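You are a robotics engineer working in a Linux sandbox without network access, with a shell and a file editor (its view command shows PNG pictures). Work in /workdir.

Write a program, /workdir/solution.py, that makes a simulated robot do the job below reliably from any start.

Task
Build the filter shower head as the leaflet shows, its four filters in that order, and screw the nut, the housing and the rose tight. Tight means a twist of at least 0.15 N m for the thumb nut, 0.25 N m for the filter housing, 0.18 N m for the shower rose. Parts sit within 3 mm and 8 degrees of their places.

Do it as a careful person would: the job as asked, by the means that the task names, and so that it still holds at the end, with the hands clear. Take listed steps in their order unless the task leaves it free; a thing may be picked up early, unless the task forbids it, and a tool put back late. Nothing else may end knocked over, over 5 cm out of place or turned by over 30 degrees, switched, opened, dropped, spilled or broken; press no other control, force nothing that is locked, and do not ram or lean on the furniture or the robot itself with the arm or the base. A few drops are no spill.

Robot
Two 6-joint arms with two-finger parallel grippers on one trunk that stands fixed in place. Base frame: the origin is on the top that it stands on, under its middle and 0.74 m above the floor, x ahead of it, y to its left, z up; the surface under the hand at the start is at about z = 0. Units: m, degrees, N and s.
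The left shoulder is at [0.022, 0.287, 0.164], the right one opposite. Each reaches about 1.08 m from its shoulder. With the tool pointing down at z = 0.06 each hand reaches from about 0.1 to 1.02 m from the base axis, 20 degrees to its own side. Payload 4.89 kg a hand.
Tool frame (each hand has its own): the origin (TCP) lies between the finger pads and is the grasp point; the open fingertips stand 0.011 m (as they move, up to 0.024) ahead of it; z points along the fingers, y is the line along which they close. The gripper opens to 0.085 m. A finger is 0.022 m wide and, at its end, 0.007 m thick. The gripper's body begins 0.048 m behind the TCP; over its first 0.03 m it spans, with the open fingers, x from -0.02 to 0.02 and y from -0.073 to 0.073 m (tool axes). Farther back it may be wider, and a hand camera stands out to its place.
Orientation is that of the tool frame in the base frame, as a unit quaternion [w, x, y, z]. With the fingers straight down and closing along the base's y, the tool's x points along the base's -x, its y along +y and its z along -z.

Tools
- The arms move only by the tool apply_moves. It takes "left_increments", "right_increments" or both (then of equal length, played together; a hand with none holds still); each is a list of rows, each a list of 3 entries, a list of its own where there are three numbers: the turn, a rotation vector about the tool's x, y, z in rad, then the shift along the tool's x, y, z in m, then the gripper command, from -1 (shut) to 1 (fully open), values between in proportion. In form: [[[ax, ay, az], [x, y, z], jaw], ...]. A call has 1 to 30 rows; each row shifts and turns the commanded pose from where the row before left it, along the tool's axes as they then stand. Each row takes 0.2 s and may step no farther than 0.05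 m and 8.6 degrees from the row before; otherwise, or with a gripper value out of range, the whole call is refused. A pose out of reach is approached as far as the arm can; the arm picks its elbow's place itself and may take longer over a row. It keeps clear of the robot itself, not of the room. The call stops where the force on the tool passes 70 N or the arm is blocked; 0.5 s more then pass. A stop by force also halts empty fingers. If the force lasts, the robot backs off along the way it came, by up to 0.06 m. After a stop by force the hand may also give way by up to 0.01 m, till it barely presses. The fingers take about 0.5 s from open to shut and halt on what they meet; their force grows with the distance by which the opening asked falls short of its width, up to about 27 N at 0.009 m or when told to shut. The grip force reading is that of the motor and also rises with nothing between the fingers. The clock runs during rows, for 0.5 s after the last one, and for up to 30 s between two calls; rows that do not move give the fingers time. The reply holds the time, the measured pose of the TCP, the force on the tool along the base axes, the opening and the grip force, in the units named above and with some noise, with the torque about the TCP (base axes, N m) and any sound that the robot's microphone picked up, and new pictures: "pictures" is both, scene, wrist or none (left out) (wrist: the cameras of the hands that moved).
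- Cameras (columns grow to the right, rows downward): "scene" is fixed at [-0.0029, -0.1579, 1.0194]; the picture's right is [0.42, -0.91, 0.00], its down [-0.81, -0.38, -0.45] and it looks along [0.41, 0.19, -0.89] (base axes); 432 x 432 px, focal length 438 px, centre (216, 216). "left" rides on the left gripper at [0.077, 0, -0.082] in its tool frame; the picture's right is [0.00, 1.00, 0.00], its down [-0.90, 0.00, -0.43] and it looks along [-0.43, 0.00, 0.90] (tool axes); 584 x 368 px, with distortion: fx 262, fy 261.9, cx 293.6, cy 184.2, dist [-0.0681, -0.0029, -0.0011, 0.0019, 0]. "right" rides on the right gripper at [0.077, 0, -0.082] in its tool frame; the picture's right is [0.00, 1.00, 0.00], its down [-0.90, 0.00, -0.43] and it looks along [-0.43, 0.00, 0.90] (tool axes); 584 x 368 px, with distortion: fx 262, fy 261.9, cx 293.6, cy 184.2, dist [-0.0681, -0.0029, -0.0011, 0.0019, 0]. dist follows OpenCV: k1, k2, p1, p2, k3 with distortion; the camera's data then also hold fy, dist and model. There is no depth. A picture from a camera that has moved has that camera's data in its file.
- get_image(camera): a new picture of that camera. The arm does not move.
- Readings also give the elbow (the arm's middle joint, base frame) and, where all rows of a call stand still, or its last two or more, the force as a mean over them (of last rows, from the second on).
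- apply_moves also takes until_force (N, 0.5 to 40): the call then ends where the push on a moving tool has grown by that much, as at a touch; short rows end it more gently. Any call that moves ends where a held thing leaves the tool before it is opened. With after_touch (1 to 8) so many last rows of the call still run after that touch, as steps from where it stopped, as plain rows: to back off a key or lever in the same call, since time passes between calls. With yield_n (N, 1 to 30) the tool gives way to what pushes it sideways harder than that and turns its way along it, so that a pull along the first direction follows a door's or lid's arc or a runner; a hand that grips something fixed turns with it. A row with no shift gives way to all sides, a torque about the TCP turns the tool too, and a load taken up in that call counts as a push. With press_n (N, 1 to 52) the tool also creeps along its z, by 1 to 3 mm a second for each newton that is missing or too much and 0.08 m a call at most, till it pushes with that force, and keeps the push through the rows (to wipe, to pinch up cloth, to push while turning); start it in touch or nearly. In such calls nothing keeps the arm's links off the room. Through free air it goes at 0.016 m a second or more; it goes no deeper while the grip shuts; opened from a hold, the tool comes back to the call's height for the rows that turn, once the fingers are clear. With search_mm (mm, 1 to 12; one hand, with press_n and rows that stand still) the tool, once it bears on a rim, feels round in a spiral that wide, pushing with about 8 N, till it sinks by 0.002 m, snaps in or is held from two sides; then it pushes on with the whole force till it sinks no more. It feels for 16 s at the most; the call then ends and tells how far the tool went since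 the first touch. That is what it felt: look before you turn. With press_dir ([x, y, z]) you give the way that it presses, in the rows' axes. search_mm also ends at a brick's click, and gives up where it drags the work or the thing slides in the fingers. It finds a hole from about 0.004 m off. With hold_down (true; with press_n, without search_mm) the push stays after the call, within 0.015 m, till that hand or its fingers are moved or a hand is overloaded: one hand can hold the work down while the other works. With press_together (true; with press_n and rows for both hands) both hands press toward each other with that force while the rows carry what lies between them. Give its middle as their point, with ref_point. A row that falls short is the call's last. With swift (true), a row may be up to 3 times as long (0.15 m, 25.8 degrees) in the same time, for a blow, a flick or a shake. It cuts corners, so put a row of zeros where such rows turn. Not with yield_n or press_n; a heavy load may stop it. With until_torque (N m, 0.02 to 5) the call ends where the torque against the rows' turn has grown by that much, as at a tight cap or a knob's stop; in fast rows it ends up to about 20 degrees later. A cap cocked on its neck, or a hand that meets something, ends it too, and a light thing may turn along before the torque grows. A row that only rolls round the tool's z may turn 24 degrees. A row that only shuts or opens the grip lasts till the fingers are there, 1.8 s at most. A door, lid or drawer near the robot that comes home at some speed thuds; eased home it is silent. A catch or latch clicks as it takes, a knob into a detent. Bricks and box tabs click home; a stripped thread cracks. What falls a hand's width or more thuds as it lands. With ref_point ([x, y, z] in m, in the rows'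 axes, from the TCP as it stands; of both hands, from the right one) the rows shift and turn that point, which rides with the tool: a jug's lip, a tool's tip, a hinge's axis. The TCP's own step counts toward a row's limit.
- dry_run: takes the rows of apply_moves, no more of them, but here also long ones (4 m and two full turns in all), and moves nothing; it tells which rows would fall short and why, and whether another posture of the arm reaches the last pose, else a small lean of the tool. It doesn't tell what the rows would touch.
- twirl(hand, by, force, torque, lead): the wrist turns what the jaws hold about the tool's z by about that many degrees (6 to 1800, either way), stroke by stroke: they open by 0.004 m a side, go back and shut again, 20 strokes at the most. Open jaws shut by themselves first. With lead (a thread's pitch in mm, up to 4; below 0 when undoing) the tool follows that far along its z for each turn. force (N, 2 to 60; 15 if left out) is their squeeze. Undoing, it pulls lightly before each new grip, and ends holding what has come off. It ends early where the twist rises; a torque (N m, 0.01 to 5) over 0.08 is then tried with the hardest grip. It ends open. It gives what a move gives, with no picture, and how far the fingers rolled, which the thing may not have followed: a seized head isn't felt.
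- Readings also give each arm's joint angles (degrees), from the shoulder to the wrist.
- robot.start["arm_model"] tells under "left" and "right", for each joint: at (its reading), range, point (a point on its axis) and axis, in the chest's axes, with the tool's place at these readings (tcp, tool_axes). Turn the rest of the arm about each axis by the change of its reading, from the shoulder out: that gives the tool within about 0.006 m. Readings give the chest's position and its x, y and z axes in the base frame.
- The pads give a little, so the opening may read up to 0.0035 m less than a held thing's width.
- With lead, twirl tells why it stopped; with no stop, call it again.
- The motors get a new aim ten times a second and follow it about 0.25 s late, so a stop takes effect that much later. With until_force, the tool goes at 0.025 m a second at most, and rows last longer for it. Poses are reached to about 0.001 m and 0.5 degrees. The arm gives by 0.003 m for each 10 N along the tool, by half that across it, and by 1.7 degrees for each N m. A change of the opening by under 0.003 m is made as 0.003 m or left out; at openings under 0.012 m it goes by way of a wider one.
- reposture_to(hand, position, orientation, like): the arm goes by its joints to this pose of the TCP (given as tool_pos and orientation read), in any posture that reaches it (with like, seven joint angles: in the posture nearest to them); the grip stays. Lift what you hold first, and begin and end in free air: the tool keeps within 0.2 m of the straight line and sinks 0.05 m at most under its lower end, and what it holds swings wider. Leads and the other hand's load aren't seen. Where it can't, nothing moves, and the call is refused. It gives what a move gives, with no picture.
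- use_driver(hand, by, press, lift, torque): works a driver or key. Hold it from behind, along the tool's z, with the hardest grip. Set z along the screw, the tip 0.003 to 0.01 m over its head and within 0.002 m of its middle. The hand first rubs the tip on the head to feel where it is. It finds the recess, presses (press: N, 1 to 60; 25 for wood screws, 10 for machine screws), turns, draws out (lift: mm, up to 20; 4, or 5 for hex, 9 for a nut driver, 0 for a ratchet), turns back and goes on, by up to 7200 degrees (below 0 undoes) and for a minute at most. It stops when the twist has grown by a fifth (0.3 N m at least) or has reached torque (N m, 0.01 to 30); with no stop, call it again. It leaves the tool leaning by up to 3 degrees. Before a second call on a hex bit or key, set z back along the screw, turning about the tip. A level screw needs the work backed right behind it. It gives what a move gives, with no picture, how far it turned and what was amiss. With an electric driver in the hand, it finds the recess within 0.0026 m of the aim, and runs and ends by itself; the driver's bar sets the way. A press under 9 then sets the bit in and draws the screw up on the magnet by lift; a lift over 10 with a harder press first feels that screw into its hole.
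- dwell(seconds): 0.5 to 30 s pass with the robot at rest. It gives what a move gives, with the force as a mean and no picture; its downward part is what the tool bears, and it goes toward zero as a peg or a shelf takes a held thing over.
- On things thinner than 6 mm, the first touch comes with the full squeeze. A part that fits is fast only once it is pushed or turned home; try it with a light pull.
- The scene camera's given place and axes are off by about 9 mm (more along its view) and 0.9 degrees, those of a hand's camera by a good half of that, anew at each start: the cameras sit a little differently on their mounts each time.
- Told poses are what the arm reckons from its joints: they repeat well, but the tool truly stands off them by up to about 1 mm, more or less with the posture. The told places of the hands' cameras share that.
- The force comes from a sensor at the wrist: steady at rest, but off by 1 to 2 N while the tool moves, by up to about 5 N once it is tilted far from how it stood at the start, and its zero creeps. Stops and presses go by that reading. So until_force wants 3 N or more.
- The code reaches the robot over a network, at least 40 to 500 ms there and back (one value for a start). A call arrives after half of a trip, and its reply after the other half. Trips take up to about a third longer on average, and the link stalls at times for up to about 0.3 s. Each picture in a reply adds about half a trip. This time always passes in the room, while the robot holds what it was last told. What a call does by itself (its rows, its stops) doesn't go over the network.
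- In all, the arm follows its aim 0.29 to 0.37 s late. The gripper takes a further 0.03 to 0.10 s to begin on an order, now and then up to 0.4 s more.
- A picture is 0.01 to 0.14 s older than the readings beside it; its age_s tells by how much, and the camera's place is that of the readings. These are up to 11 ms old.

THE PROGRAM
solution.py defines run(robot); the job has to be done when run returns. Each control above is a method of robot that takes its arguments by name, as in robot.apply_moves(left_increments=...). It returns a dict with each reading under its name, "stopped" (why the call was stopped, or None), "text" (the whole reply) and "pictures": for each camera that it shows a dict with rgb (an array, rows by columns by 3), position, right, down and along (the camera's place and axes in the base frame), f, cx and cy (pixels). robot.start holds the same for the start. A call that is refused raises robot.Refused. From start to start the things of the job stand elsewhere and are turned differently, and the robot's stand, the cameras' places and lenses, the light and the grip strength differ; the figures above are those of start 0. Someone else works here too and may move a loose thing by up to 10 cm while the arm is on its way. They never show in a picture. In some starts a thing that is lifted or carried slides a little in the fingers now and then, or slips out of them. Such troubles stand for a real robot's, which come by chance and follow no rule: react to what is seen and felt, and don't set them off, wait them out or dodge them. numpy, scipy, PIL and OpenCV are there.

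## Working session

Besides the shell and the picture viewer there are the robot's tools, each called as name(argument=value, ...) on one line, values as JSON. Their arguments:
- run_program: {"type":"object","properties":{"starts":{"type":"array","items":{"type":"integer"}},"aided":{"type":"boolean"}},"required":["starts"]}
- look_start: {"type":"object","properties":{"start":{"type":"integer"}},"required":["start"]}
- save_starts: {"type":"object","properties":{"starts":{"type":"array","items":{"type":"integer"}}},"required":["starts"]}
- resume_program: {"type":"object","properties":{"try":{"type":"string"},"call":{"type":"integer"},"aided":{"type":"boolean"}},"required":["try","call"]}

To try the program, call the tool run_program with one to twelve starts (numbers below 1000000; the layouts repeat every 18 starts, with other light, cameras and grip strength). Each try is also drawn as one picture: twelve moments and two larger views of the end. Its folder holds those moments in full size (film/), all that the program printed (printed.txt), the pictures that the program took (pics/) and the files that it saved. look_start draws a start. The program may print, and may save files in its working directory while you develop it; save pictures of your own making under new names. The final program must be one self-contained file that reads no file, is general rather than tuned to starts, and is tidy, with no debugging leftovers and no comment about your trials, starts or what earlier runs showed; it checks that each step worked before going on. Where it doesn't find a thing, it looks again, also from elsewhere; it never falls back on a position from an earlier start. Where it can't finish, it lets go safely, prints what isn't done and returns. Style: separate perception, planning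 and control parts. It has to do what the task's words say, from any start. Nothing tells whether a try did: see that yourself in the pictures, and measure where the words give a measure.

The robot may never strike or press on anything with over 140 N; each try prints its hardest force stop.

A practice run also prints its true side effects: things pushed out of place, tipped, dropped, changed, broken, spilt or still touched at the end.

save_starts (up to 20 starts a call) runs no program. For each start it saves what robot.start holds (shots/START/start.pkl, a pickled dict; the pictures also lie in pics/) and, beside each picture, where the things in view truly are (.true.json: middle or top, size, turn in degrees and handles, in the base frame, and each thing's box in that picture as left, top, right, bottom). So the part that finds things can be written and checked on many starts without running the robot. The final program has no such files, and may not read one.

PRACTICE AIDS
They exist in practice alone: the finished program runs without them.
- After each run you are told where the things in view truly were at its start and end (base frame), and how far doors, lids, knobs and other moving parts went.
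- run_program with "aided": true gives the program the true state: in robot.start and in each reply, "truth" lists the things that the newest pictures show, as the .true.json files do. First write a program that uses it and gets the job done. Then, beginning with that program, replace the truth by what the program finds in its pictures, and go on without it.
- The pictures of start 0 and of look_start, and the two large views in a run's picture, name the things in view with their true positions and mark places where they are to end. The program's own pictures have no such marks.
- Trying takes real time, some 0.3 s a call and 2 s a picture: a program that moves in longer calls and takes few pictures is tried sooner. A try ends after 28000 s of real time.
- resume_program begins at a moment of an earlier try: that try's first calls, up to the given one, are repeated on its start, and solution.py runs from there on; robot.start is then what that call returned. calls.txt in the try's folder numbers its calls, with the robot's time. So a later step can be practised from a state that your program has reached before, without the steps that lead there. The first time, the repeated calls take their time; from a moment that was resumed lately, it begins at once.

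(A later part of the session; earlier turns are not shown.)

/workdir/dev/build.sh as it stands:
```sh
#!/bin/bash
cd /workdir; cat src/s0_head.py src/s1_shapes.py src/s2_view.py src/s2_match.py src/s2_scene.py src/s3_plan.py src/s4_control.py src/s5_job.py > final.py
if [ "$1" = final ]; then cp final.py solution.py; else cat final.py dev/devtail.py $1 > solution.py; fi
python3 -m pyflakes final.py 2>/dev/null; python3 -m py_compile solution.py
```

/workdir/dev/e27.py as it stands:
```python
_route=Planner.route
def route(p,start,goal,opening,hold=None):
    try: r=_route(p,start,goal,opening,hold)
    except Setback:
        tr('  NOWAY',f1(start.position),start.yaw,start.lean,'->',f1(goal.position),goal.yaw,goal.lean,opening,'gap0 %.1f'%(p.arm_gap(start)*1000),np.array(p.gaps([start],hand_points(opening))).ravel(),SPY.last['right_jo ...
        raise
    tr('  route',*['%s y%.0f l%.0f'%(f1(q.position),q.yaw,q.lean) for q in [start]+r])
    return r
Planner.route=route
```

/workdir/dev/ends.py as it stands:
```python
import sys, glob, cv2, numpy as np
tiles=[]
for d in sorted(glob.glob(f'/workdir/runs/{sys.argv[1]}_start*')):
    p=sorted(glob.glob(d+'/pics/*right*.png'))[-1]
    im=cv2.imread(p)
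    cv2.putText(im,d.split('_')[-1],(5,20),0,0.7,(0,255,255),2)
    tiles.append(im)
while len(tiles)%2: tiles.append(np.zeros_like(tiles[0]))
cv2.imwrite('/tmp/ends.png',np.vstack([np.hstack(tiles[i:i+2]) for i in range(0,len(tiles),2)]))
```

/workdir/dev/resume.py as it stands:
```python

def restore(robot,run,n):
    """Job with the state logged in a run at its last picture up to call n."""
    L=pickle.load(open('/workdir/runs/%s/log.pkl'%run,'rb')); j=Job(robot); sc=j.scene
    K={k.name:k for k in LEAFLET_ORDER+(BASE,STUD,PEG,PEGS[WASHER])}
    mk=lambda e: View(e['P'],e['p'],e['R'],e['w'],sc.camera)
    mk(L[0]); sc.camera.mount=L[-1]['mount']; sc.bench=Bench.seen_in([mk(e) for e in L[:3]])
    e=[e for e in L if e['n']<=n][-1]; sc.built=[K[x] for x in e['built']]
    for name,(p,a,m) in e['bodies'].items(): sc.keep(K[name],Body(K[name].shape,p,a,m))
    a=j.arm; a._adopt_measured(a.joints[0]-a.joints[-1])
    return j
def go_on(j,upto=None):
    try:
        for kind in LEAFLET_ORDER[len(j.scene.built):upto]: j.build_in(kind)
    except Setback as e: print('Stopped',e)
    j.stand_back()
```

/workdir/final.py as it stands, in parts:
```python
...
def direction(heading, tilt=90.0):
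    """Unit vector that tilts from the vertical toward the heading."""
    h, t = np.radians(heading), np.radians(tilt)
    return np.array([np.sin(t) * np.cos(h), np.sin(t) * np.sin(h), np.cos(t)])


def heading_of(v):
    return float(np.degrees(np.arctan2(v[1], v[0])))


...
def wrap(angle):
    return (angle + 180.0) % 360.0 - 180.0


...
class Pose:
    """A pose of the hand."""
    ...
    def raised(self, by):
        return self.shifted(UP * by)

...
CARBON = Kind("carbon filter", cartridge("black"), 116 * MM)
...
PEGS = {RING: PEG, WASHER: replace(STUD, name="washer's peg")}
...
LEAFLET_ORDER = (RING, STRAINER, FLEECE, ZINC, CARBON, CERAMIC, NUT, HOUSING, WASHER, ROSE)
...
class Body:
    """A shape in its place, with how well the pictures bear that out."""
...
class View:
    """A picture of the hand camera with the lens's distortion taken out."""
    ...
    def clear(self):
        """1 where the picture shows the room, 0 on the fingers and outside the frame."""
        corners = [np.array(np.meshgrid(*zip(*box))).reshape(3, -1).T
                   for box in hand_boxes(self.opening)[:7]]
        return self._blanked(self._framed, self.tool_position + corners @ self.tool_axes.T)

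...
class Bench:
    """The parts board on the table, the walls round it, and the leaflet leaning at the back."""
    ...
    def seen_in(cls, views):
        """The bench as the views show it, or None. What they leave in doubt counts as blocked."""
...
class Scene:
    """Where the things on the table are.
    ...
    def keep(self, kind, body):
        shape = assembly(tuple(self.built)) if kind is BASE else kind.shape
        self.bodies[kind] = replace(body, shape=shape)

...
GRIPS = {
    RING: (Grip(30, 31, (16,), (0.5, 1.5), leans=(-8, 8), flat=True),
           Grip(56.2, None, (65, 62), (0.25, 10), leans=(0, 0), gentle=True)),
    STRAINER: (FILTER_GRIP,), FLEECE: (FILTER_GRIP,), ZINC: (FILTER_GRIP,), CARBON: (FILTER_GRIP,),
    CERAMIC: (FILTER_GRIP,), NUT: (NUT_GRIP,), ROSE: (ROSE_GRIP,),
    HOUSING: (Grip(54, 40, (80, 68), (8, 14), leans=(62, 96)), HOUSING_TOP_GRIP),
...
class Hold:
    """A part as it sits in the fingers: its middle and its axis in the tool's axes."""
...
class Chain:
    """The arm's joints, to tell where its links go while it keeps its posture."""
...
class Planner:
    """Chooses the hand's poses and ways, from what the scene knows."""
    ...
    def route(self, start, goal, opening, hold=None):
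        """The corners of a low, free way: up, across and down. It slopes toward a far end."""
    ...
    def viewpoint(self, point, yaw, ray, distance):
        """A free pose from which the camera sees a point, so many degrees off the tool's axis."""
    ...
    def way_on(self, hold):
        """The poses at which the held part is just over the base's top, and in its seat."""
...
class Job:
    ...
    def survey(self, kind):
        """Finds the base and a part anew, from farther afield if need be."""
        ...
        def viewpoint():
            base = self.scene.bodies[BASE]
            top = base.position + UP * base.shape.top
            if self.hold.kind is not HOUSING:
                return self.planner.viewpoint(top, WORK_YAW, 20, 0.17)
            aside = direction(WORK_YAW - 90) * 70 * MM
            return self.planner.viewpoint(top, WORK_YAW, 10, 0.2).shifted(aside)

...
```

```bash
cd /workdir && cat > dev/t53.py <<'EOF'
import sys,pickle,glob,time,numpy as np,importlib.util
def load(p,n):
    sp=importlib.util.spec_from_file_location(n,p); m=importlib.util.module_from_spec(sp); sys.modules[n]=m; sp.loader.exec_module(m); return m
A,B=load('/tmp/final_049.py','a'),load('/workdir/final.py','b')
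START=pickle.load(open('/workdir/shots/0/start.pkl','rb')); diff=n=0; T=[0,0]
for run in ['050_start1007','047_start334','047_start335','047_start340']:
    L=pickle.load(open('/workdir/runs/%s/log.pkl'%run,'rb')); res=[]
    for k,M in enumerate((A,B)):
        sc=M.Scene(); K={k.name:k for k in M.LEAFLET_ORDER+(M.BASE,M.STUD,M.PEG,M.PEGS[M.WASHER])}
        mk=lambda e: M.View(e['P'],e['p'],e['R'],e['w'],sc.camera)
        mk(L[0]); sc.camera.mount=L[-1]['mount']; sc.bench=M.Bench.seen_in([mk(e) for e in L[:3]]); pl=M.Planner(sc,M.Chain(START,'right')); out=[]
        def pose(e):
            R=e['R']; yaw=M.wrap(M.heading_of(R[:,1])-90-30)+30
            return M.Pose(e['p'],yaw,float(np.degrees(np.arctan2(-R[:,2]@M.direction(yaw),-R[2,2]))))
        for e,f in zip(L[10:],L[11:]):
            sc.bodies.clear(); sc.built=[K[x] for x in e['built']]
            for name,(p,a,m) in e['bodies'].items(): sc.keep(K[name],M.Body(K[name].shape,p,a,m))
            h=e['hold'] and M.Hold(K[e['hold'][0]],M.GRIPS[K[e['hold'][0]]][0],*e['hold'][1:])
            goal=pose(f)
            if h and not f['hold'] and h.fit_to_put_on: goal=pl.way_on(h)[0].raised(.02)
            t=time.time(); r=pl.route(pose(e),goal,e['w'],h); T[k]+=time.time()-t
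            r+=[pl.viewpoint(b.position,-45,15,.24) for kk,b in sc.bodies.items() if kk is M.LEAFLET_ORDER[min(9,len(sc.built))]]
            out.append((e['n'],np.array([[*q.position*1000,q.yaw,q.lean] for q in r])))
        res.append(out)
    for (i,a),(_,b) in zip(*res):
        n+=1
        if a.shape!=b.shape or abs(a-b).max()>.5: diff+=1; print(run,i,'\n',np.round(a).tolist(),'\n',np.round(b).tolist())
print(n,diff,T)
EOF
OMP_NUM_THREADS=1 python3 dev/t53.py
```

```text
050_start1007 174 
 [[519.0, 239.0, 242.0, -1.0, 20.0], [519.0, 239.0, 242.0, -1.0, 20.0], [343.0, -70.0, 242.0, -30.0, -0.0], [343.0, -70.0, 242.0, -30.0, -0.0], [343.0, -70.0, 242.0, -30.0, -0.0]] 
 [[519.0, 239.0, 227.0, -1.0, 20.0], [519.0, 239.0, 227.0, -1.0, 20.0], [343.0, -70.0, 242.0, -30.0, -0.0], [343.0, -70.0, 242.0, -30.0, -0.0], [343.0, -70.0, 242.0, -30.0, -0.0]]
232 1 [4.007728099822998, 18.54351043701172]
```

```bash
cd /workdir && cat > dev/e28.py <<'EOF'
exec(open('/workdir/dev/e27.py').read())
exec(open('/workdir/dev/resume.py').read())
def _run(robot):
    j=restore(robot,'050_start1007',174); arm=j.arm; sc=j.scene
    print(arm.position,arm.aim.yaw,arm.aim.lean,arm.opening,robot.start.get('stopped'))
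    sc.bodies.pop(CARBON,None)
    j.survey(CARBON)
    go_on(j,5)
    print([k.name for k in sc.built])
EOF
dev/build.sh dev/e28.py
```

```text
(no output)
```

resume_program(try="049_start1007", call=167, aided=true)

```text
start 1007: the program ran to its end; ended at 606 s after 97 calls; force stops 0; side effects: none; picture: runs/051_start1007/film.png
truly, at the start (base frame, m): sealing ring middle [0.295, 0.08, 0.023], turned -90.0 degrees; strainer middle [0.438, 0.08, 0.016], turned 127.0 degrees; fleece filter middle [0.484, 0.173, 0.02], turned -93.0 degrees; zinc filter middle [0.465, -0.193, 0.02], turned -154.0 degrees; carbon filter middle [0.513, 0.239, 0.017], turned 47.0 degrees; ceramic filter middle [0.327, 0.206, 0.02], turned 0.0 degrees; washer middle [0.295, -0.275, 0.023], turned -90.0 degrees; thumb nut middle [0.319, -0.225, 0.018], turned 58.0 degrees; filter housing middle [0.486, -0.054, 0.039], turned 158.0 degrees; shower rose middle [0.329, -0.348, 0.033], turned -92.0 degrees; shower head leaflet middle [0.645, -0.038, 0.133], turned -90.0 degrees; shower parts board middle [0.375, -0.06, 0.012], turned -90.0 degrees; filter base middle [0.325, -0.06, 0.088], turned -90.0 degrees
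truly, at the end (base frame, m): sealing ring middle [0.325, -0.06, 0.07], turned -108.0 degrees; strainer middle [0.325, -0.061, 0.084], turned 106.0 degrees; fleece filter middle [0.325, -0.06, 0.096], turned -110.0 degrees; zinc filter middle [0.326, -0.06, 0.112], turned -173.0 degrees; carbon filter middle [0.325, -0.061, 0.128], turned 45.0 degrees; ceramic filter middle [0.327, 0.206, 0.02], turned 0.0 degrees; washer middle [0.295, -0.275, 0.023], turned -90.0 degrees; thumb nut middle [0.319, -0.225, 0.018], turned 58.0 degrees; filter housing middle [0.488, -0.049, 0.039], turned 71.0 degrees; shower rose middle [0.329, -0.348, 0.033], turned -92.0 degrees; filter base middle [0.325, -0.06, 0.088], turned -90.0 degrees; shower parts board middle [0.375, -0.06, 0.012], turned -90.0 degrees; shower head leaflet middle [0.645, -0.038, 0.133], turned -90.0 degrees
[0.5194 0.2395 0.0324] -1.2615003211886346 19.809044156311057 0.0524 None
carbon filter: it left the fingers
carbon filter: it is not where it was
['sealing ring', 'strainer', 'fleece filter', 'zinc filter', 'carbon filter']
calls 97 pics 24 t606 cpu19
```

```bash
cd /workdir && cut -c1-260 runs/051_start1007/trace.txt
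```

```text
survey #0 t0 carbon filter
  route [519.4 239.5 32.4] y-1 l20 [519.4 239.5 212.4] y-1 l20 [519.4 239.5 212.4] y-1 l20 [410.0 -270.0 290.0] y0 l15 [410.0 -270.0 290.0] y0 l15 [410.0 -270.0 290.0] y0 l15
  route [410.0 -270.0 290.0] y0 l15 [410.0 -270.0 290.0] y0 l15 [410.0 -270.0 290.0] y0 l15 [410.0 -30.0 290.0] y0 l15 [410.0 -30.0 290.0] y0 l15 [410.0 -30.0 290.0] y0 l15
  route [410.0 -30.0 290.0] y0 l15 [410.0 -30.0 290.0] y0 l15 [410.0 -30.0 290.0] y0 l15 [410.0 200.0 290.0] y0 l15 [410.0 200.0 290.0] y0 l15 [410.0 200.0 290.0] y0 l15
  route [410.0 200.0 290.0] y0 l15 [410.0 200.0 290.0] y0 l15 [410.0 200.0 290.0] y0 l15 [303.8 -12.6 290.0] y-65 l0 [303.8 -12.6 290.0] y-65 l0 [303.8 -12.6 207.2] y-65 l0
  inspect L3 None T[513.0 239.0 17.0] t30 base [326.2 -61.2 12.0] t0 m0.42 T[325.0 -60.0 88.0] t0
  found [513.7 238.2 18.1] t35 m0.37 T[513.0 239.0 17.0] t30
approach #10 t405 carbon filter
  route [303.8 -12.6 207.2] y-65 l0 [303.8 -12.6 207.2] y-65 l0 [303.8 -12.6 207.2] y-65 l0 [524.2 227.6 207.2] y-45 l0 [524.2 227.6 207.2] y-45 l0 [524.2 227.6 167.9] y-45 l0
  route [524.2 227.6 167.9] y-45 l0 [524.2 227.6 167.9] y-45 l0 [524.2 227.6 167.9] y-45 l0 [542.1 236.9 167.9] y-5 l20 [542.1 236.9 167.9] y-5 l20 [542.1 236.9 94.2] y-5 l20
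  approach L5 [513.4 239.7 18.0] t29 m0.54 T[513.0 239.0 17.0] t30 grip0 yaw-2 lean20 open52 depth7.2
pick #15 t416 carbon filter
  route [542.1 236.9 94.2] y-5 l20 [542.1 236.9 94.2] y-5 l20 [542.1 236.9 94.2] y-5 l20 [540.8 238.6 94.2] y-2 l20 [540.8 238.6 94.2] y-2 l20 [540.8 238.6 93.3] y-2 l20
  hold L6 [0.3 0.9 15.3] lean-9.3 side0.0 m0.54 T[-0.0 -0.2 17.0] t29 w38.8 g16.2
put_on #25 t435
  route [518.8 239.7 47.3] y-2 l20 [518.8 239.7 227.3] y-2 l20 [518.8 239.7 227.3] y-2 l20 [342.6 -70.6 241.7] y-30 l0 [342.6 -70.6 241.7] y-30 l0 [342.6 -70.6 241.7] y-30 l0
    stop#26 {} stopped in row 6 (right hand): the held thing left the tool; the comma [518.3 239.3 203.1] [0.1, 0.7, -0.3] [-0.04, 0.03, -0.01] {'heard': 'thud'}
    SOUND#26 heard: thud
  !! put_on #26 it left the fingers
survey #26 t437 carbon filter
  route [518.3 239.3 203.1] y-2 l20 [518.3 239.3 223.1] y-2 l20 [518.3 239.3 223.1] y-2 l20 [410.0 -270.0 290.0] y0 l15 [410.0 -270.0 290.0] y0 l15 [410.0 -270.0 290.0] y0 l15
  route [410.0 -270.0 290.0] y0 l15 [410.0 -270.0 290.0] y0 l15 [410.0 -270.0 290.0] y0 l15 [410.0 -30.0 290.0] y0 l15 [410.0 -30.0 290.0] y0 l15 [410.0 -30.0 290.0] y0 l15
  route [410.0 -30.0 290.0] y0 l15 [410.0 -30.0 290.0] y0 l15 [410.0 -30.0 290.0] y0 l15 [410.0 200.0 290.0] y0 l15 [410.0 200.0 290.0] y0 l15 [410.0 200.0 290.0] y0 l15
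  route [410.0 200.0 290.0] y0 l15 [410.0 200.0 290.0] y0 l15 [410.0 200.0 290.0] y0 l15 [304.2 -12.5 290.0] y-65 l0 [304.2 -12.5 290.0] y-65 l0 [304.2 -12.5 207.2] y-65 l0
  inspect L10 None T[564.0 245.0 20.0] t90 base [326.4 -61.5 12.0] t0 m0.39 T[325.0 -60.0 88.0] t0
  found [351.7 -345.8 20.0] t0 m0.28 T[564.0 245.0 20.0] t90
approach #36 t463 carbon filter
  route [304.2 -12.5 207.2] y-65 l0 [304.2 -12.5 207.2] y-65 l0 [304.2 -12.5 207.2] y-65 l0 [362.2 -356.4 207.2] y-45 l0 [362.2 -356.4 207.2] y-45 l0 [362.2 -356.4 169.8] y-45 l0
  !! approach #38 it is not where it was
survey #38 t469 carbon filter
  route [362.2 -356.4 169.8] y-45 l0 [362.2 -356.4 290.0] y-45 l0 [362.2 -356.4 290.0] y-45 l0 [410.0 -270.0 290.0] y0 l15 [410.0 -270.0 290.0] y0 l15 [410.0 -270.0 290.0] y0 l15
  route [410.0 -270.0 290.0] y0 l15 [410.0 -270.0 290.0] y0 l15 [410.0 -270.0 290.0] y0 l15 [410.0 -30.0 290.0] y0 l15 [410.0 -30.0 290.0] y0 l15 [410.0 -30.0 290.0] y0 l15
  route [410.0 -30.0 290.0] y0 l15 [410.0 -30.0 290.0] y0 l15 [410.0 -30.0 290.0] y0 l15 [410.0 200.0 290.0] y0 l15 [410.0 200.0 290.0] y0 l15 [410.0 200.0 290.0] y0 l15
  route [410.0 200.0 290.0] y0 l15 [410.0 200.0 290.0] y0 l15 [410.0 200.0 290.0] y0 l15 [303.8 -12.8 290.0] y-65 l0 [303.8 -12.8 290.0] y-65 l0 [303.8 -12.8 207.2] y-65 l0
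  inspect L15 None T[564.0 245.0 20.0] t90 base [326.4 -61.0 12.0] t0 m0.40 T[325.0 -60.0 88.0] t0
  found [566.9 244.7 20.2] t90 m0.28 T[564.0 245.0 20.0] t90
approach #48 t494 carbon filter
  route [303.8 -12.8 207.2] y-65 l0 [303.8 -12.8 207.2] y-65 l0 [303.8 -12.8 207.2] y-65 l0 [577.4 234.2 207.2] y-45 l0 [577.4 234.2 207.2] y-45 l0 [577.4 234.2 170.0] y-45 l0
  route [577.4 234.2 170.0] y-45 l0 [577.4 234.2 170.0] y-45 l0 [577.4 234.2 170.0] y-45 l0 [559.0 232.0 170.0] y62 l-10 [559.0 232.0 170.0] y62 l-10 [559.0 232.0 98.4] y62 l-10
  approach L17 [564.6 245.9 20.2] t90 m0.30 T[564.0 245.0 20.0] t90 grip0 yaw65 lean-10 open52 depth8.0
pick #53 t508 carbon filter
  route [559.0 232.0 98.4] y62 l-10 [559.0 232.0 98.4] y62 l-10 [559.0 232.0 98.4] y62 l-10 [558.9 233.4 98.4] y65 l-10 [558.9 233.4 98.4] y65 l-10 [558.9 233.4 98.4] y65 l-10
  hold L18 [-0.2 -0.3 14.7] lean79.8 side-0.0 m0.33 T[2.2 -0.1 14.0] t90 w39.6 g20.8
put_down #64 t528
  route [564.5 242.5 49.4] y65 l-10 [564.5 242.5 82.3] y65 l-10 [564.5 242.5 82.3] y65 l-10 [464.7 61.0 82.3] y65 l30 [464.7 61.0 82.3] y65 l55 [464.7 61.0 52.3] y65 l55
approach #68 t540 carbon filter
  route [478.4 90.7 60.3] y65 l55 [478.4 90.7 140.3] y65 l55 [478.4 90.7 140.3] y65 l30 [470.3 40.9 177.6] y-45 l0 [470.3 40.9 177.6] y-45 l0 [470.3 40.9 177.6] y-45 l0
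  route [470.3 40.9 177.6] y-45 l0 [470.3 40.9 177.6] y-45 l0 [470.3 40.9 177.6] y-45 l0 [464.2 56.1 177.6] y-11 l0 [464.2 56.1 177.6] y-11 l0 [464.2 56.1 100.9] y-11 l0
  approach L20 [464.1 56.3 20.0] t0 m0.62 T[463.0 56.0 20.0] t180 grip0 yaw-11 lean0 open52 depth6.5
pick #73 t553 carbon filter
  route [464.2 56.1 100.9] y-11 l0 [464.2 56.1 100.9] y-11 l0 [464.2 56.1 100.9] y-11 l0 [464.1 56.3 100.9] y-11 l0 [464.1 56.3 100.9] y-11 l0 [464.1 56.3 100.9] y-11 l0
  hold L21 [-0.1 1.1 15.8] lean0.1 side0.0 m0.61 T[1.0 -0.3 15.9] t180 w38.8 g15.7
put_on #83 t572
  route [464.6 55.0 50.9] y-11 l0 [464.6 55.0 241.7] y-11 l0 [464.6 55.0 241.7] y-11 l0 [342.7 -70.4 241.7] y-30 l0 [342.7 -70.4 241.7] y-30 l0 [342.7 -70.4 241.7] y-30 l0
  hold L22 [2.2 1.1 15.8] lean0.1 side-0.0 m0.59 T[1.3 0.4 18.1] t180 w38.8 g15.3
  base [326.4 -59.6 12.0] t0 m0.50 T[325.0 -60.0 88.0] t0
  route [342.7 -70.4 241.7] y-30 l0 [342.7 -70.4 241.7] y-30 l0 [342.7 -70.4 241.7] y-30 l0 [327.8 -61.6 241.7] y-30 l0 [327.8 -61.6 241.7] y-30 l0 [327.8 -61.6 207.8] y-30 l0
    stop#89 {'until_force': 3} stopped in row 6 (right hand): the force on the tool changed by as muc [327.3 -61.5 188.5] [-1.0, 0.0, 0.8] [0.06, -0.09, 0.0] {}
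    stop#90 {'press_n': 5, 'search_mm': 3, 'press_dir': [-0.0019315402934102761, 0.0005178767453346394, 0.9999980004758867]} stopped in row 2 (right hand): it sank and bears again, or is held fro [325.6 -61.2 145.9] [-0.9, 0.4, 0.6] [-0.02, -0.11, 0.01] {'the 
  lower True below entry 41.9 over seat 2.1 [-0.9  0.4  0.6]
  route [325.7 -61.2 175.9] y-30 l0 [325.7 -61.2 207.2] y-30 l0 [325.7 -61.2 207.2] y-30 l0 [304.6 -12.9 207.2] y-65 l0 [304.6 -12.9 207.2] y-65 l0 [304.6 -12.9 207.2] y-65 l0
  inspect L23 [326.2 -60.9 126.9] t0 m0.29 T[325.0 -61.0 128.0] t180 base [326.5 -61.4 12.0] t0 m0.47 T[325.0 -60.0 88.0] t0
  route [304.6 -12.9 207.2] y-65 l0 [304.6 -12.9 290.0] y-65 l0 [304.6 -12.9 290.0] y-65 l0 [410.0 -270.0 290.0] y0 l15 [410.0 -270.0 290.0] y0 l15 [410.0 -270.0 290.0] y0 l15
```

```bash
cd /workdir && dev/build.sh final && cmp final.py solution.py && awk 'length>100' solution.py | wc -l; tail -5 solution.py; md5sum solution.py; rm -rf /tmp/src_052; cp -r src /tmp/src_052
```

```text
0
        print(f"The hand could not be cleared: {setback}")
    for kind, twist in job.tight.items():
        print(f"The {kind.name} was tightened to {twist:.2f} N m.")
    undone = [kind.name for kind in LEAFLET_ORDER if kind not in job.scene.built]
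    print(f"Not built in: {', '.join(undone)}" if undone else "The shower head is built.")
a2dea3875f95ccf012ace1fcb03eae91  solution.py
```

run_program(starts=[1012,1013,1014,1015,1016,1017])

```text
start 1012: the program ran to its end; ended at 1144 s after 544 calls; force stops 0; side effects: none; picture: runs/052_start1012/film.png
truly, at the start (base frame, m): sealing ring middle [0.295, 0.08, 0.023], turned -90.0 degrees; strainer middle [0.443, 0.002, 0.016], turned -117.0 degrees; fleece filter middle [0.381, 0.272, 0.02], turned 29.0 degrees; zinc filter middle [0.415, 0.089, 0.02], turned -113.0 degrees; carbon filter middle [0.449, 0.238, 0.02], turned -139.0 degrees; ceramic filter middle [0.362, 0.201, 0.02], turned 110.0 degrees; washer middle [0.295, -0.275, 0.023], turned -90.0 degrees; thumb nut middle [0.324, -0.149, 0.018], turned -90.0 degrees; filter housing middle [0.446, -0.131, 0.039], turned 47.0 degrees; shower rose middle [0.433, -0.323, 0.033], turned -77.0 degrees; shower head leaflet middle [0.643, -0.004, 0.133], turned -90.0 degrees; shower parts board middle [0.375, -0.06, 0.012], turned -90.0 degrees; filter base middle [0.325, -0.06, 0.088], turned -90.0 degrees
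truly, at the end (base frame, m): sealing ring middle [0.327, -0.062, 0.07], turned -110.0 degrees; strainer middle [0.328, -0.062, 0.084], turned -137.0 degrees; fleece filter middle [0.327, -0.062, 0.096], turned 8.0 degrees; zinc filter middle [0.327, -0.062, 0.112], turned -138.0 degrees; carbon filter middle [0.327, -0.062, 0.128], turned -170.0 degrees; ceramic filter middle [0.328, -0.062, 0.144], turned 93.0 degrees; washer middle [0.327, -0.061, 0.175], turned -112.0 degrees; filter housing middle [0.327, -0.062, 0.129], turned -94.0 degrees; shower rose middle [0.327, -0.062, 0.198], turned -105.0 degrees; filter base middle [0.327, -0.062, 0.088], turned -92.0 degrees; shower parts board middle [0.376, -0.06, 0.012], turned -90.0 degrees; shower head leaflet middle [0.643, -0.004, 0.133], turned -90.0 degrees
The thumb nut was tightened to 0.35 N m.
The filter housing was tightened to 0.55 N m.
The shower rose was tightened to 0.45 N m.
The shower head is built.

start 1013: the program ran to its end; ended at 1095 s after 529 calls; force stops 0; side effects: none; picture: runs/052_start1013/film.png
truly, at the start (base frame, m): sealing ring middle [0.295, 0.08, 0.023], turned -90.0 degrees; strainer middle [0.384, 0.063, 0.016], turned -63.0 degrees; fleece filter middle [0.432, 0.226, 0.02], turned -122.0 degrees; zinc filter middle [0.493, 0.026, 0.02], turned 162.0 degrees; carbon filter middle [0.364, 0.217, 0.02], turned -114.0 degrees; ceramic filter middle [0.498, 0.194, 0.02], turned -84.0 degrees; washer middle [0.295, -0.275, 0.023], turned -90.0 degrees; thumb nut middle [0.318, -0.329, 0.018], turned 49.0 degrees; filter housing middle [0.434, -0.255, 0.039], turned -37.0 degrees; shower rose middle [0.435, -0.336, 0.033], turned 171.0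 degrees; shower head leaflet middle [0.651, -0.073, 0.133], turned -89.0 degrees; shower parts board middle [0.375, -0.06, 0.012], turned -90.0 degrees; filter base middle [0.325, -0.06, 0.088], turned -90.0 degrees
truly, at the end (base frame, m): sealing ring middle [0.326, -0.058, 0.07], turned -111.0 degrees; strainer middle [0.325, -0.058, 0.084], turned -82.0 degrees; fleece filter middle [0.326, -0.059, 0.096], turned -143.0 degrees; zinc filter middle [0.326, -0.058, 0.112], turned 138.0 degrees; carbon filter middle [0.326, -0.059, 0.128], turned -139.0 degrees; ceramic filter middle [0.326, -0.059, 0.144], turned -109.0 degrees; washer middle [0.325, -0.058, 0.175], turned -112.0 degrees; thumb nut middle [0.326, -0.059, 0.157], turned 21.0 degrees; filter housing middle [0.326, -0.059, 0.129], turned -41.0 degrees; shower rose middle [0.326, -0.059, 0.198], turned 148.0 degrees; filter base middle [0.326, -0.059, 0.088], turned -92.0 degrees; shower parts board middle [0.376, -0.06, 0.012], turned -90.0 degrees; shower head leaflet middle [0.651, -0.073, 0.133], turned -89.0 degrees
The thumb nut was tightened to 0.32 N m.
The filter housing was tightened to 0.77 N m.
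The shower rose was tightened to 0.43 N m.
The shower head is built.

start 1014: the program ran to its end; ended at 1121 s after 540 calls; force stops 0; side effects: none; picture: runs/052_start1014/film.png
truly, at the start (base frame, m): sealing ring middle [0.295, 0.08, 0.023], turned -90.0 degrees; strainer middle [0.352, -0.163, 0.016], turned 65.0 degrees; fleece filter middle [0.457, 0.231, 0.02], turned -15.0 degrees; zinc filter middle [0.442, -0.077, 0.02], turned 131.0 degrees; carbon filter middle [0.358, 0.238, 0.02], turned -37.0 degrees; ceramic filter middle [0.46, 0.165, 0.02], turned -90.0 degrees; washer middle [0.295, -0.275, 0.023], turned -90.0 degrees; thumb nut middle [0.295, -0.195, 0.018], turned -90.0 degrees; filter housing middle [0.389, -0.248, 0.039], turned -2.0 degrees; shower rose middle [0.378, -0.381, 0.033], turned 62.0 degrees; shower head leaflet middle [0.625, -0.101, 0.133], turned -91.0 degrees; shower parts board middle [0.375, -0.06, 0.012], turned -90.0 degrees; filter base middle [0.325, -0.06, 0.088], turned -90.0 degrees
truly, at the end (base frame, m): sealing ring middle [0.327, -0.064, 0.07], turned -110.0 degrees; strainer middle [0.327, -0.064, 0.084], turned -16.0 degrees; fleece filter middle [0.326, -0.064, 0.096], turned -18.0 degrees; zinc filter middle [0.326, -0.064, 0.112], turned 65.0 degrees; carbon filter middle [0.327, -0.064, 0.128], turned -55.0 degrees; ceramic filter middle [0.327, -0.064, 0.144], turned -112.0 degrees; washer middle [0.327, -0.063, 0.175], turned -110.0 degrees; filter housing middle [0.327, -0.064, 0.129], turned -41.0 degrees; shower rose middle [0.327, -0.064, 0.198], turned 23.0 degrees; shower head leaflet middle [0.625, -0.101, 0.133], turned -91.0 degrees; filter base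 middle [0.327, -0.064, 0.088], turned -91.0 degrees; shower parts board middle [0.375, -0.061, 0.012], turned -90.0 degrees
The thumb nut was tightened to 0.35 N m.
The filter housing was tightened to 0.57 N m.
The shower rose was tightened to 0.43 N m.
The shower head is built.

start 1015: the program ran to its end; ended at 1202 s after 586 calls; force stops 0; side effects: none; picture: runs/052_start1015/film.png
truly, at the start (base frame, m): sealing ring middle [0.295, 0.08, 0.023], turned -90.0 degrees; strainer middle [0.442, -0.076, 0.016], turned -78.0 degrees; fleece filter middle [0.36, 0.2, 0.02], turned -123.0 degrees; zinc filter middle [0.48, 0.137, 0.02], turned 50.0 degrees; carbon filter middle [0.295, 0.175, 0.02], turned -90.0 degrees; ceramic filter middle [0.471, 0.234, 0.02], turned 99.0 degrees; washer middle [0.295, -0.275, 0.023], turned -90.0 degrees; thumb nut middle [0.324, -0.367, 0.018], turned 22.0 degrees; filter housing middle [0.47, -0.176, 0.039], turned -174.0 degrees; shower rose middle [0.374, -0.293, 0.033], turned 29.0 degrees; shower head leaflet middle [0.64, -0.06, 0.133], turned -90.0 degrees; filter base middle [0.325, -0.06, 0.088], turned -90.0 degrees; shower parts board middle [0.375, -0.06, 0.012], turned -90.0 degrees
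truly, at the end (base frame, m): sealing ring middle [0.328, -0.061, 0.07], turned -109.0 degrees; strainer middle [0.328, -0.062, 0.084], turned -79.0 degrees; fleece filter middle [0.328, -0.062, 0.096], turned -145.0 degrees; zinc filter middle [0.327, -0.061, 0.112], turned -20.0 degrees; carbon filter middle [0.328, -0.061, 0.128], turned 44.0 degrees; ceramic filter middle [0.328, -0.062, 0.144], turned -118.0 degrees; washer middle [0.328, -0.061, 0.175], turned -112.0 degrees; filter housing middle [0.328, -0.061, 0.129], turned -62.0 degrees; shower rose middle [0.328, -0.061, 0.198], turned -3.0 degrees; filter base middle [0.328, -0.061, 0.088], turned -91.0 degrees; shower parts board middle [0.376, -0.06, 0.012], turned -90.0 degrees; shower head leaflet middle [0.64, -0.06, 0.133], turned -90.0 degrees
zinc filter: the fingers did not close on it
The thumb nut was tightened to 0.31 N m.
The filter housing was tightened to 0.53 N m.
The shower rose was tightened to 0.42 N m.
The shower head is built.

start 1016: the program ran to its end; ended at 1182 s after 530 calls; force stops 0; side effects: none; picture: runs/052_start1016/film.png
truly, at the start (base frame, m): sealing ring middle [0.295, 0.08, 0.023], turned -90.0 degrees; strainer middle [0.461, -0.076, 0.016], turned -53.0 degrees; fleece filter middle [0.424, 0.228, 0.02], turned 162.0 degrees; zinc filter middle [0.459, 0.105, 0.02], turned -171.0 degrees; carbon filter middle [0.314, 0.151, 0.02], turned 125.0 degrees; ceramic filter middle [0.51, 0.217, 0.018], turned -163.0 degrees; washer middle [0.295, -0.275, 0.023], turned -90.0 degrees; thumb nut middle [0.481, -0.342, 0.018], turned -96.0 degrees; filter housing middle [0.455, -0.186, 0.039], turned -178.0 degrees; shower rose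 middle [0.376, -0.394, 0.033], turned -64.0 degrees; shower head leaflet middle [0.641, -0.109, 0.133], turned -88.0 degrees
truly, at the end (base frame, m): sealing ring middle [0.327, -0.064, 0.07], turned -109.0 degrees; strainer middle [0.328, -0.063, 0.084], turned -116.0 degrees; fleece filter middle [0.328, -0.064, 0.096], turned 140.0 degrees; zinc filter middle [0.327, -0.064, 0.112], turned 168.0 degrees; carbon filter middle [0.327, -0.064, 0.128], turned -97.0 degrees; ceramic filter middle [0.327, -0.064, 0.144], turned 45.0 degrees; washer middle [0.327, -0.064, 0.175], turned -112.0 degrees; thumb nut middle [0.328, -0.063, 0.157], turned -121.0 degrees; filter housing middle [0.328, -0.063, 0.129], turned -107.0 degrees; shower rose middle [0.328, -0.063, 0.198], turned -98.0 degrees; filter base middle [0.328, -0.063, 0.088], turned -91.0 degrees; shower head leaflet middle [0.641, -0.109, 0.133], turned -88.0 degrees; shower parts board middle [0.376, -0.061, 0.012], turned -90.0 degrees
The thumb nut was tightened to 0.34 N m.
The filter housing was tightened to 0.63 N m.
The shower rose was tightened to 0.46 N m.
The shower head is built.

start 1017: the program ran to its end; ended at 1185 s after 531 calls; force stops 0; side effects: none; picture: runs/052_start1017/film.png
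truly, at the start (base frame, m): sealing ring middle [0.245, 0.08, 0.023], turned -90.0 degrees; strainer middle [0.308, 0.15, 0.016], turned 123.0 degrees; fleece filter middle [0.467, 0.235, 0.015], turned 158.0 degrees; zinc filter middle [0.309, -0.205, 0.02], turned 25.0 degrees; carbon filter middle [0.358, 0.249, 0.02], turned -13.0 degrees; ceramic filter middle [0.41, 0.165, 0.02], turned -90.0 degrees; washer middle [0.245, -0.275, 0.023], turned -90.0 degrees; thumb nut middle [0.244, -0.164, 0.018], turned -113.0 degrees; filter housing middle [0.394, -0.177, 0.039], turned 15.0 degrees; shower rose middle [0.393, -0.311, 0.033], turned 83.0 degrees; shower head leaflet middle [0.597, -0.124, 0.133], turned -91.0 degrees; shower parts board middle [0.325, -0.06, 0.012], turned -90.0 degrees; filter base middle [0.275, -0.06, 0.088], turned -90.0 degrees
truly, at the end (base frame, m): sealing ring middle [0.276, -0.065, 0.07], turned -112.0 degrees; strainer middle [0.276, -0.065, 0.084], turned 105.0 degrees; fleece filter middle [0.276, -0.066, 0.096], turned 128.0 degrees; zinc filter middle [0.276, -0.066, 0.112], turned -22.0 degrees; carbon filter middle [0.277, -0.066, 0.128], turned -39.0 degrees; ceramic filter middle [0.276, -0.066, 0.144], turned -114.0 degrees; washer middle [0.276, -0.066, 0.175], turned -111.0 degrees; thumb nut middle [0.276, -0.065, 0.157], turned -147.0 degrees; filter housing middle [0.276, -0.065, 0.129], turned -110.0 degrees; shower rose middle [0.276, -0.065, 0.198], turned 53.0 degrees; shower head leaflet middle [0.597, -0.124, 0.133], turned -91.0 degrees; filter base middle [0.276, -0.065, 0.088], turned -94.0 degrees; shower parts board middle [0.325, -0.061, 0.012], turned -90.0 degrees
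The thumb nut was tightened to 0.38 N m.
The filter housing was tightened to 0.60 N m.
The shower rose was tightened to 0.44 N m.
The shower head is built.
```

```bash
cd /workdir && md5sum solution.py && cmp solution.py runs/052_start1017/solution.py && echo same && python3 dev/ends.py 052
```

```text
a2dea3875f95ccf012ace1fcb03eae91  solution.py
same
```

View /tmp/ends.png

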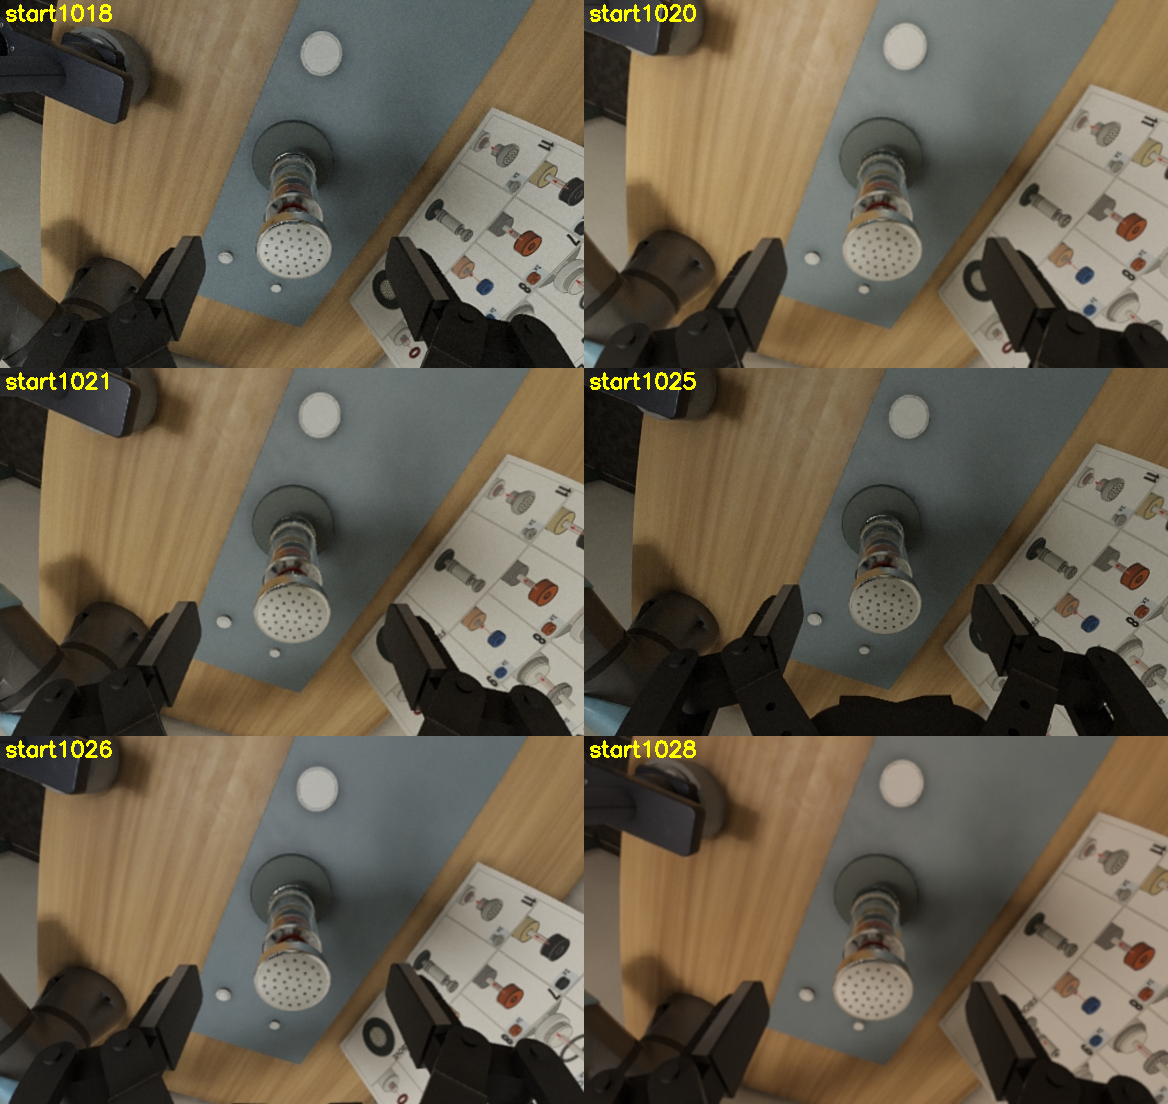

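run_program(starts=[1018,1020,1021,1025,1026,1028])

```text
start 1018: the program ran to its end; ended at 1246 s after 509 calls; force stops 0; side effects: none; picture: runs/053_start1018/film.png
truly, at the start (base frame, m): sealing ring middle [0.245, 0.13, 0.023], turned -90.0 degrees; strainer middle [0.37, 0.123, 0.016], turned -176.0 degrees; fleece filter middle [0.276, 0.199, 0.02], turned -137.0 degrees; zinc filter middle [0.37, 0.058, 0.02], turned -88.0 degrees; carbon filter middle [0.392, 0.296, 0.02], turned 80.0 degrees; ceramic filter middle [0.448, 0.216, 0.02], turned -67.0 degrees; washer middle [0.245, -0.225, 0.023], turned -90.0 degrees; thumb nut middle [0.282, -0.29, 0.018], turned 72.0 degrees; filter housing middle [0.447, -0.009, 0.039], turned -179.0 degrees; shower rose middle [0.383, -0.284, 0.033], turned -27.0 degrees; shower head leaflet middle [0.598, -0.027, 0.133], turned -89.0 degrees; shower parts board middle [0.325, -0.01, 0.012], turned -90.0 degrees; filter base middle [0.275, -0.01, 0.088], turned -90.0 degrees
truly, at the end (base frame, m): sealing ring middle [0.273, -0.012, 0.07], turned -112.0 degrees; strainer middle [0.273, -0.012, 0.084], turned -172.0 degrees; fleece filter middle [0.273, -0.011, 0.096], turned -162.0 degrees; zinc filter middle [0.273, -0.011, 0.112], turned -111.0 degrees; carbon filter middle [0.273, -0.012, 0.128], turned 51.0 degrees; ceramic filter middle [0.273, -0.011, 0.144], turned -90.0 degrees; washer middle [0.273, -0.011, 0.175], turned -110.0 degrees; thumb nut middle [0.273, -0.011, 0.157], turned 30.0 degrees; filter housing middle [0.273, -0.011, 0.129], turned -103.0 degrees; shower rose middle [0.273, -0.011, 0.198], turned -54.0 degrees; shower head leaflet middle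 [0.598, -0.027, 0.133], turned -89.0 degrees; filter base middle [0.273, -0.011, 0.088], turned -91.0 degrees; shower parts board middle [0.325, -0.01, 0.012], turned -90.0 degrees
The thumb nut was tightened to 0.26 N m.
The filter housing was tightened to 0.78 N m.
The shower rose was tightened to 0.44 N m.
The shower head is built.

start 1020: the program ran to its end; ended at 1107 s after 528 calls; force stops 0; side effects: none; picture: runs/053_start1020/film.png
truly, at the start (base frame, m): sealing ring middle [0.295, 0.08, 0.023], turned -90.0 degrees; strainer middle [0.504, -0.138, 0.016], turned -13.0 degrees; fleece filter middle [0.487, 0.232, 0.02], turned 154.0 degrees; zinc filter middle [0.441, -0.021, 0.02], turned -20.0 degrees; carbon filter middle [0.315, 0.182, 0.02], turned 12.0 degrees; ceramic filter middle [0.399, 0.181, 0.02], turned -105.0 degrees; washer middle [0.295, -0.275, 0.023], turned -90.0 degrees; thumb nut middle [0.337, -0.196, 0.018], turned -126.0 degrees; filter housing middle [0.459, -0.223, 0.039], turned -98.0 degrees; shower rose middle [0.494, -0.349, 0.033], turned -26.0 degrees; shower head leaflet middle [0.64, -0.06, 0.133], turned -90.0 degrees; filter base middle [0.325, -0.06, 0.088], turned -90.0 degrees; shower parts board middle [0.375, -0.06, 0.012], turned -90.0 degrees
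truly, at the end (base frame, m): sealing ring middle [0.329, -0.061, 0.07], turned -110.0 degrees; strainer middle [0.329, -0.061, 0.084], turned -57.0 degrees; fleece filter middle [0.33, -0.061, 0.096], turned 130.0 degrees; zinc filter middle [0.33, -0.061, 0.112], turned -27.0 degrees; carbon filter middle [0.329, -0.06, 0.128], turned 152.0 degrees; ceramic filter middle [0.329, -0.06, 0.144], turned 158.0 degrees; washer middle [0.329, -0.061, 0.175], turned -112.0 degrees; thumb nut middle [0.329, -0.061, 0.157], turned -149.0 degrees; filter housing middle [0.329, -0.061, 0.129], turned -43.0 degrees; shower rose middle [0.329, -0.061, 0.198], turned -56.0 degrees; filter base middle [0.329, -0.061, 0.088], turned -91.0 degrees; shower parts board middle [0.376, -0.06, 0.012], turned -90.0 degrees; shower head leaflet middle [0.64, -0.06, 0.133], turned -90.0 degrees
The thumb nut was tightened to 0.37 N m.
The filter housing was tightened to 0.59 N m.
The shower rose was tightened to 0.41 N m.
The shower head is built.

start 1021: the program ran to its end; ended at 1127 s after 531 calls; force stops 0; side effects: none; picture: runs/053_start1021/film.png
truly, at the start (base frame, m): sealing ring middle [0.245, 0.08, 0.023], turned -90.0 degrees; strainer middle [0.394, -0.069, 0.016], turned -56.0 degrees; fleece filter middle [0.461, 0.248, 0.018], turned 145.0 degrees; zinc filter middle [0.402, 0.004, 0.02], turned 84.0 degrees; carbon filter middle [0.296, 0.185, 0.02], turned -4.0 degrees; ceramic filter middle [0.379, 0.165, 0.02], turned 22.0 degrees; thumb nut middle [0.272, -0.175, 0.018], turned 167.0 degrees; filter housing middle [0.434, -0.25, 0.039], turned -175.0 degrees; shower rose middle [0.318, -0.394, 0.033], turned 115.0 degrees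; shower head leaflet middle [0.595, -0.053, 0.133], turned -91.0 degrees
truly, at the end (base frame, m): sealing ring middle [0.277, -0.063, 0.07], turned -111.0 degrees; strainer middle [0.277, -0.064, 0.084], turned -53.0 degrees; fleece filter middle [0.277, -0.063, 0.096], turned 116.0 degrees; zinc filter middle [0.277, -0.064, 0.112], turned 61.0 degrees; carbon filter middle [0.278, -0.064, 0.128], turned -28.0 degrees; ceramic filter middle [0.277, -0.063, 0.144], turned -5.0 degrees; washer middle [0.278, -0.064, 0.175], turned -116.0 degrees; thumb nut middle [0.278, -0.063, 0.157], turned 138.0 degrees; filter housing middle [0.278, -0.063, 0.129], turned -47.0 degrees; shower rose middle [0.278, -0.063, 0.198], turned 80.0 degrees; shower head leaflet middle [0.595, -0.053, 0.133], turned -91.0 degrees; filter base middle [0.278, -0.063, 0.088], turned -92.0 degrees; shower parts board middle [0.326, -0.061, 0.012], turned -90.0 degrees
The thumb nut was tightened to 0.31 N m.
The filter housing was tightened to 0.51 N m.
The shower rose was tightened to 0.42 N m.
The shower head is built.

start 1025: the program ran to its end; ended at 1094 s after 511 calls; force stops 0; side effects: none; picture: runs/053_start1025/film.png
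truly, at the start (base frame, m): sealing ring middle [0.295, 0.08, 0.023], turned -90.0 degrees; strainer middle [0.438, 0.08, 0.016], turned 127.0 degrees; fleece filter middle [0.484, 0.173, 0.02], turned -93.0 degrees; zinc filter middle [0.465, -0.193, 0.02], turned -154.0 degrees; carbon filter middle [0.513, 0.239, 0.017], turned 47.0 degrees; ceramic filter middle [0.327, 0.206, 0.02], turned 0.0 degrees; washer middle [0.295, -0.275, 0.023], turned -90.0 degrees; thumb nut middle [0.319, -0.225, 0.018], turned 58.0 degrees; filter housing middle [0.486, -0.054, 0.039], turned 158.0 degrees; shower rose middle [0.329, -0.348, 0.033], turned -92.0 degrees; shower head leaflet middle [0.645, -0.038, 0.133], turned -90.0 degrees; filter base middle [0.325, -0.06, 0.088], turned -90.0 degrees; shower parts board middle [0.375, -0.06, 0.012], turned -90.0 degrees
truly, at the end (base frame, m): sealing ring middle [0.325, -0.065, 0.07], turned -110.0 degrees; strainer middle [0.325, -0.065, 0.084], turned 105.0 degrees; fleece filter middle [0.325, -0.065, 0.096], turned -112.0 degrees; zinc filter middle [0.326, -0.065, 0.112], turned -117.0 degrees; carbon filter middle [0.325, -0.065, 0.128], turned -175.0 degrees; ceramic filter middle [0.326, -0.065, 0.144], turned -145.0 degrees; washer middle [0.325, -0.065, 0.175], turned -91.0 degrees; filter housing middle [0.325, -0.065, 0.129], turned -73.0 degrees; shower rose middle [0.325, -0.065, 0.198], turned -123.0 degrees; filter base middle [0.325, -0.065, 0.088], turned -91.0 degrees; shower parts board middle [0.375, -0.061, 0.012], turned -90.0 degrees; shower head leaflet middle [0.645, -0.038, 0.133], turned -90.0 degrees
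The thumb nut was tightened to 0.29 N m.
The filter housing was tightened to 0.54 N m.
The shower rose was tightened to 0.48 N m.
The shower head is built.

start 1026: the program ran to its end; ended at 1277 s after 588 calls; force stops 0; side effects: none; picture: runs/053_start1026/film.png
truly, at the start (base frame, m): sealing ring middle [0.295, 0.08, 0.023], turned -90.0 degrees; strainer middle [0.405, 0.119, 0.016], turned -13.0 degrees; fleece filter middle [0.399, 0.204, 0.02], turned 95.0 degrees; zinc filter middle [0.441, -0.073, 0.02], turned 170.0 degrees; carbon filter middle [0.295, 0.209, 0.02], turned 116.0 degrees; ceramic filter middle [0.502, 0.242, 0.02], turned 54.0 degrees; washer middle [0.295, -0.275, 0.023], turned -90.0 degrees; thumb nut middle [0.342, -0.217, 0.018], turned 5.0 degrees; filter housing middle [0.452, -0.249, 0.039], turned 21.0 degrees; shower rose middle [0.465, -0.354, 0.033], turned 40.0 degrees; shower head leaflet middle [0.651, -0.108, 0.133], turned -89.0 degrees; shower parts board middle [0.375, -0.06, 0.012], turned -90.0 degrees; filter base middle [0.325, -0.06, 0.088], turned -90.0 degrees
truly, at the end (base frame, m): sealing ring middle [0.326, -0.057, 0.07], turned -112.0 degrees; strainer middle [0.326, -0.057, 0.084], turned -37.0 degrees; fleece filter middle [0.325, -0.057, 0.096], turned 70.0 degrees; zinc filter middle [0.325, -0.057, 0.112], turned 99.0 degrees; carbon filter middle [0.325, -0.057, 0.128], turned 89.0 degrees; ceramic filter middle [0.325, -0.057, 0.144], turned 27.0 degrees; washer middle [0.325, -0.056, 0.175], turned -111.0 degrees; thumb nut middle [0.325, -0.057, 0.157], turned -32.0 degrees; filter housing middle [0.325, -0.057, 0.129], turned -43.0 degrees; shower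 rose middle [0.325, -0.057, 0.198], turned 10.0 degrees; filter base middle [0.325, -0.057, 0.088], turned -93.0 degrees; shower head leaflet middle [0.651, -0.108, 0.133], turned -89.0 degrees; shower parts board middle [0.376, -0.06, 0.012], turned -90.0 degrees
The thumb nut was tightened to 0.34 N m.
The filter housing was tightened to 0.84 N m.
The shower rose was tightened to 0.42 N m.
The shower head is built.

start 1028: the program ran to its end; ended at 1183 s after 562 calls; force stops 0; side effects: none; picture: runs/053_start1028/film.png
truly, at the start (base frame, m): sealing ring middle [0.245, 0.13, 0.023], turned -90.0 degrees; strainer middle [0.354, 0.109, 0.016], turned -19.0 degrees; fleece filter middle [0.261, 0.214, 0.02], turned -61.0 degrees; zinc filter middle [0.378, 0.012, 0.02], turned 10.0 degrees; carbon filter middle [0.39, 0.219, 0.02], turned -21.0 degrees; ceramic filter middle [0.417, 0.309, 0.02], turned -161.0 degrees; washer middle [0.245, -0.225, 0.023], turned -90.0 degrees; thumb nut middle [0.277, -0.133, 0.018], turned -77.0 degrees; filter housing middle [0.434, 0.111, 0.039], turned -152.0 degrees; shower rose middle [0.437, -0.235, 0.033], turned -4.0 degrees; shower head leaflet middle [0.593, 0.009, 0.133], turned -90.0 degrees; shower parts board middle [0.325, -0.01, 0.012], turned -90.0 degrees; filter base middle [0.275, -0.01, 0.088], turned -90.0 degrees
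truly, at the end (base frame, m): sealing ring middle [0.277, -0.011, 0.07], turned -118.0 degrees; strainer middle [0.278, -0.011, 0.084], turned -44.0 degrees; fleece filter middle [0.278, -0.012, 0.096], turned -82.0 degrees; zinc filter middle [0.278, -0.011, 0.112], turned -82.0 degrees; carbon filter middle [0.278, -0.012, 0.128], turned -51.0 degrees; ceramic filter middle [0.278, -0.012, 0.144], turned 179.0 degrees; washer middle [0.278, -0.011, 0.175], turned -119.0 degrees; thumb nut middle [0.278, -0.011, 0.157], turned -109.0 degrees; filter housing middle [0.278, -0.011, 0.129], turned -80.0 degrees; shower rose middle [0.278, -0.011, 0.198], turned -37.0 degrees; filter base middle [0.278, -0.011, 0.088], turned -93.0 degrees; shower head leaflet middle [0.593, 0.009, 0.133], turned -90.0 degrees; shower parts board middle [0.326, -0.011, 0.012], turned -90.0 degrees
The thumb nut was tightened to 0.29 N m.
The filter housing was tightened to 0.47 N m.
The shower rose was tightened to 0.44 N m.
The shower head is built.
```

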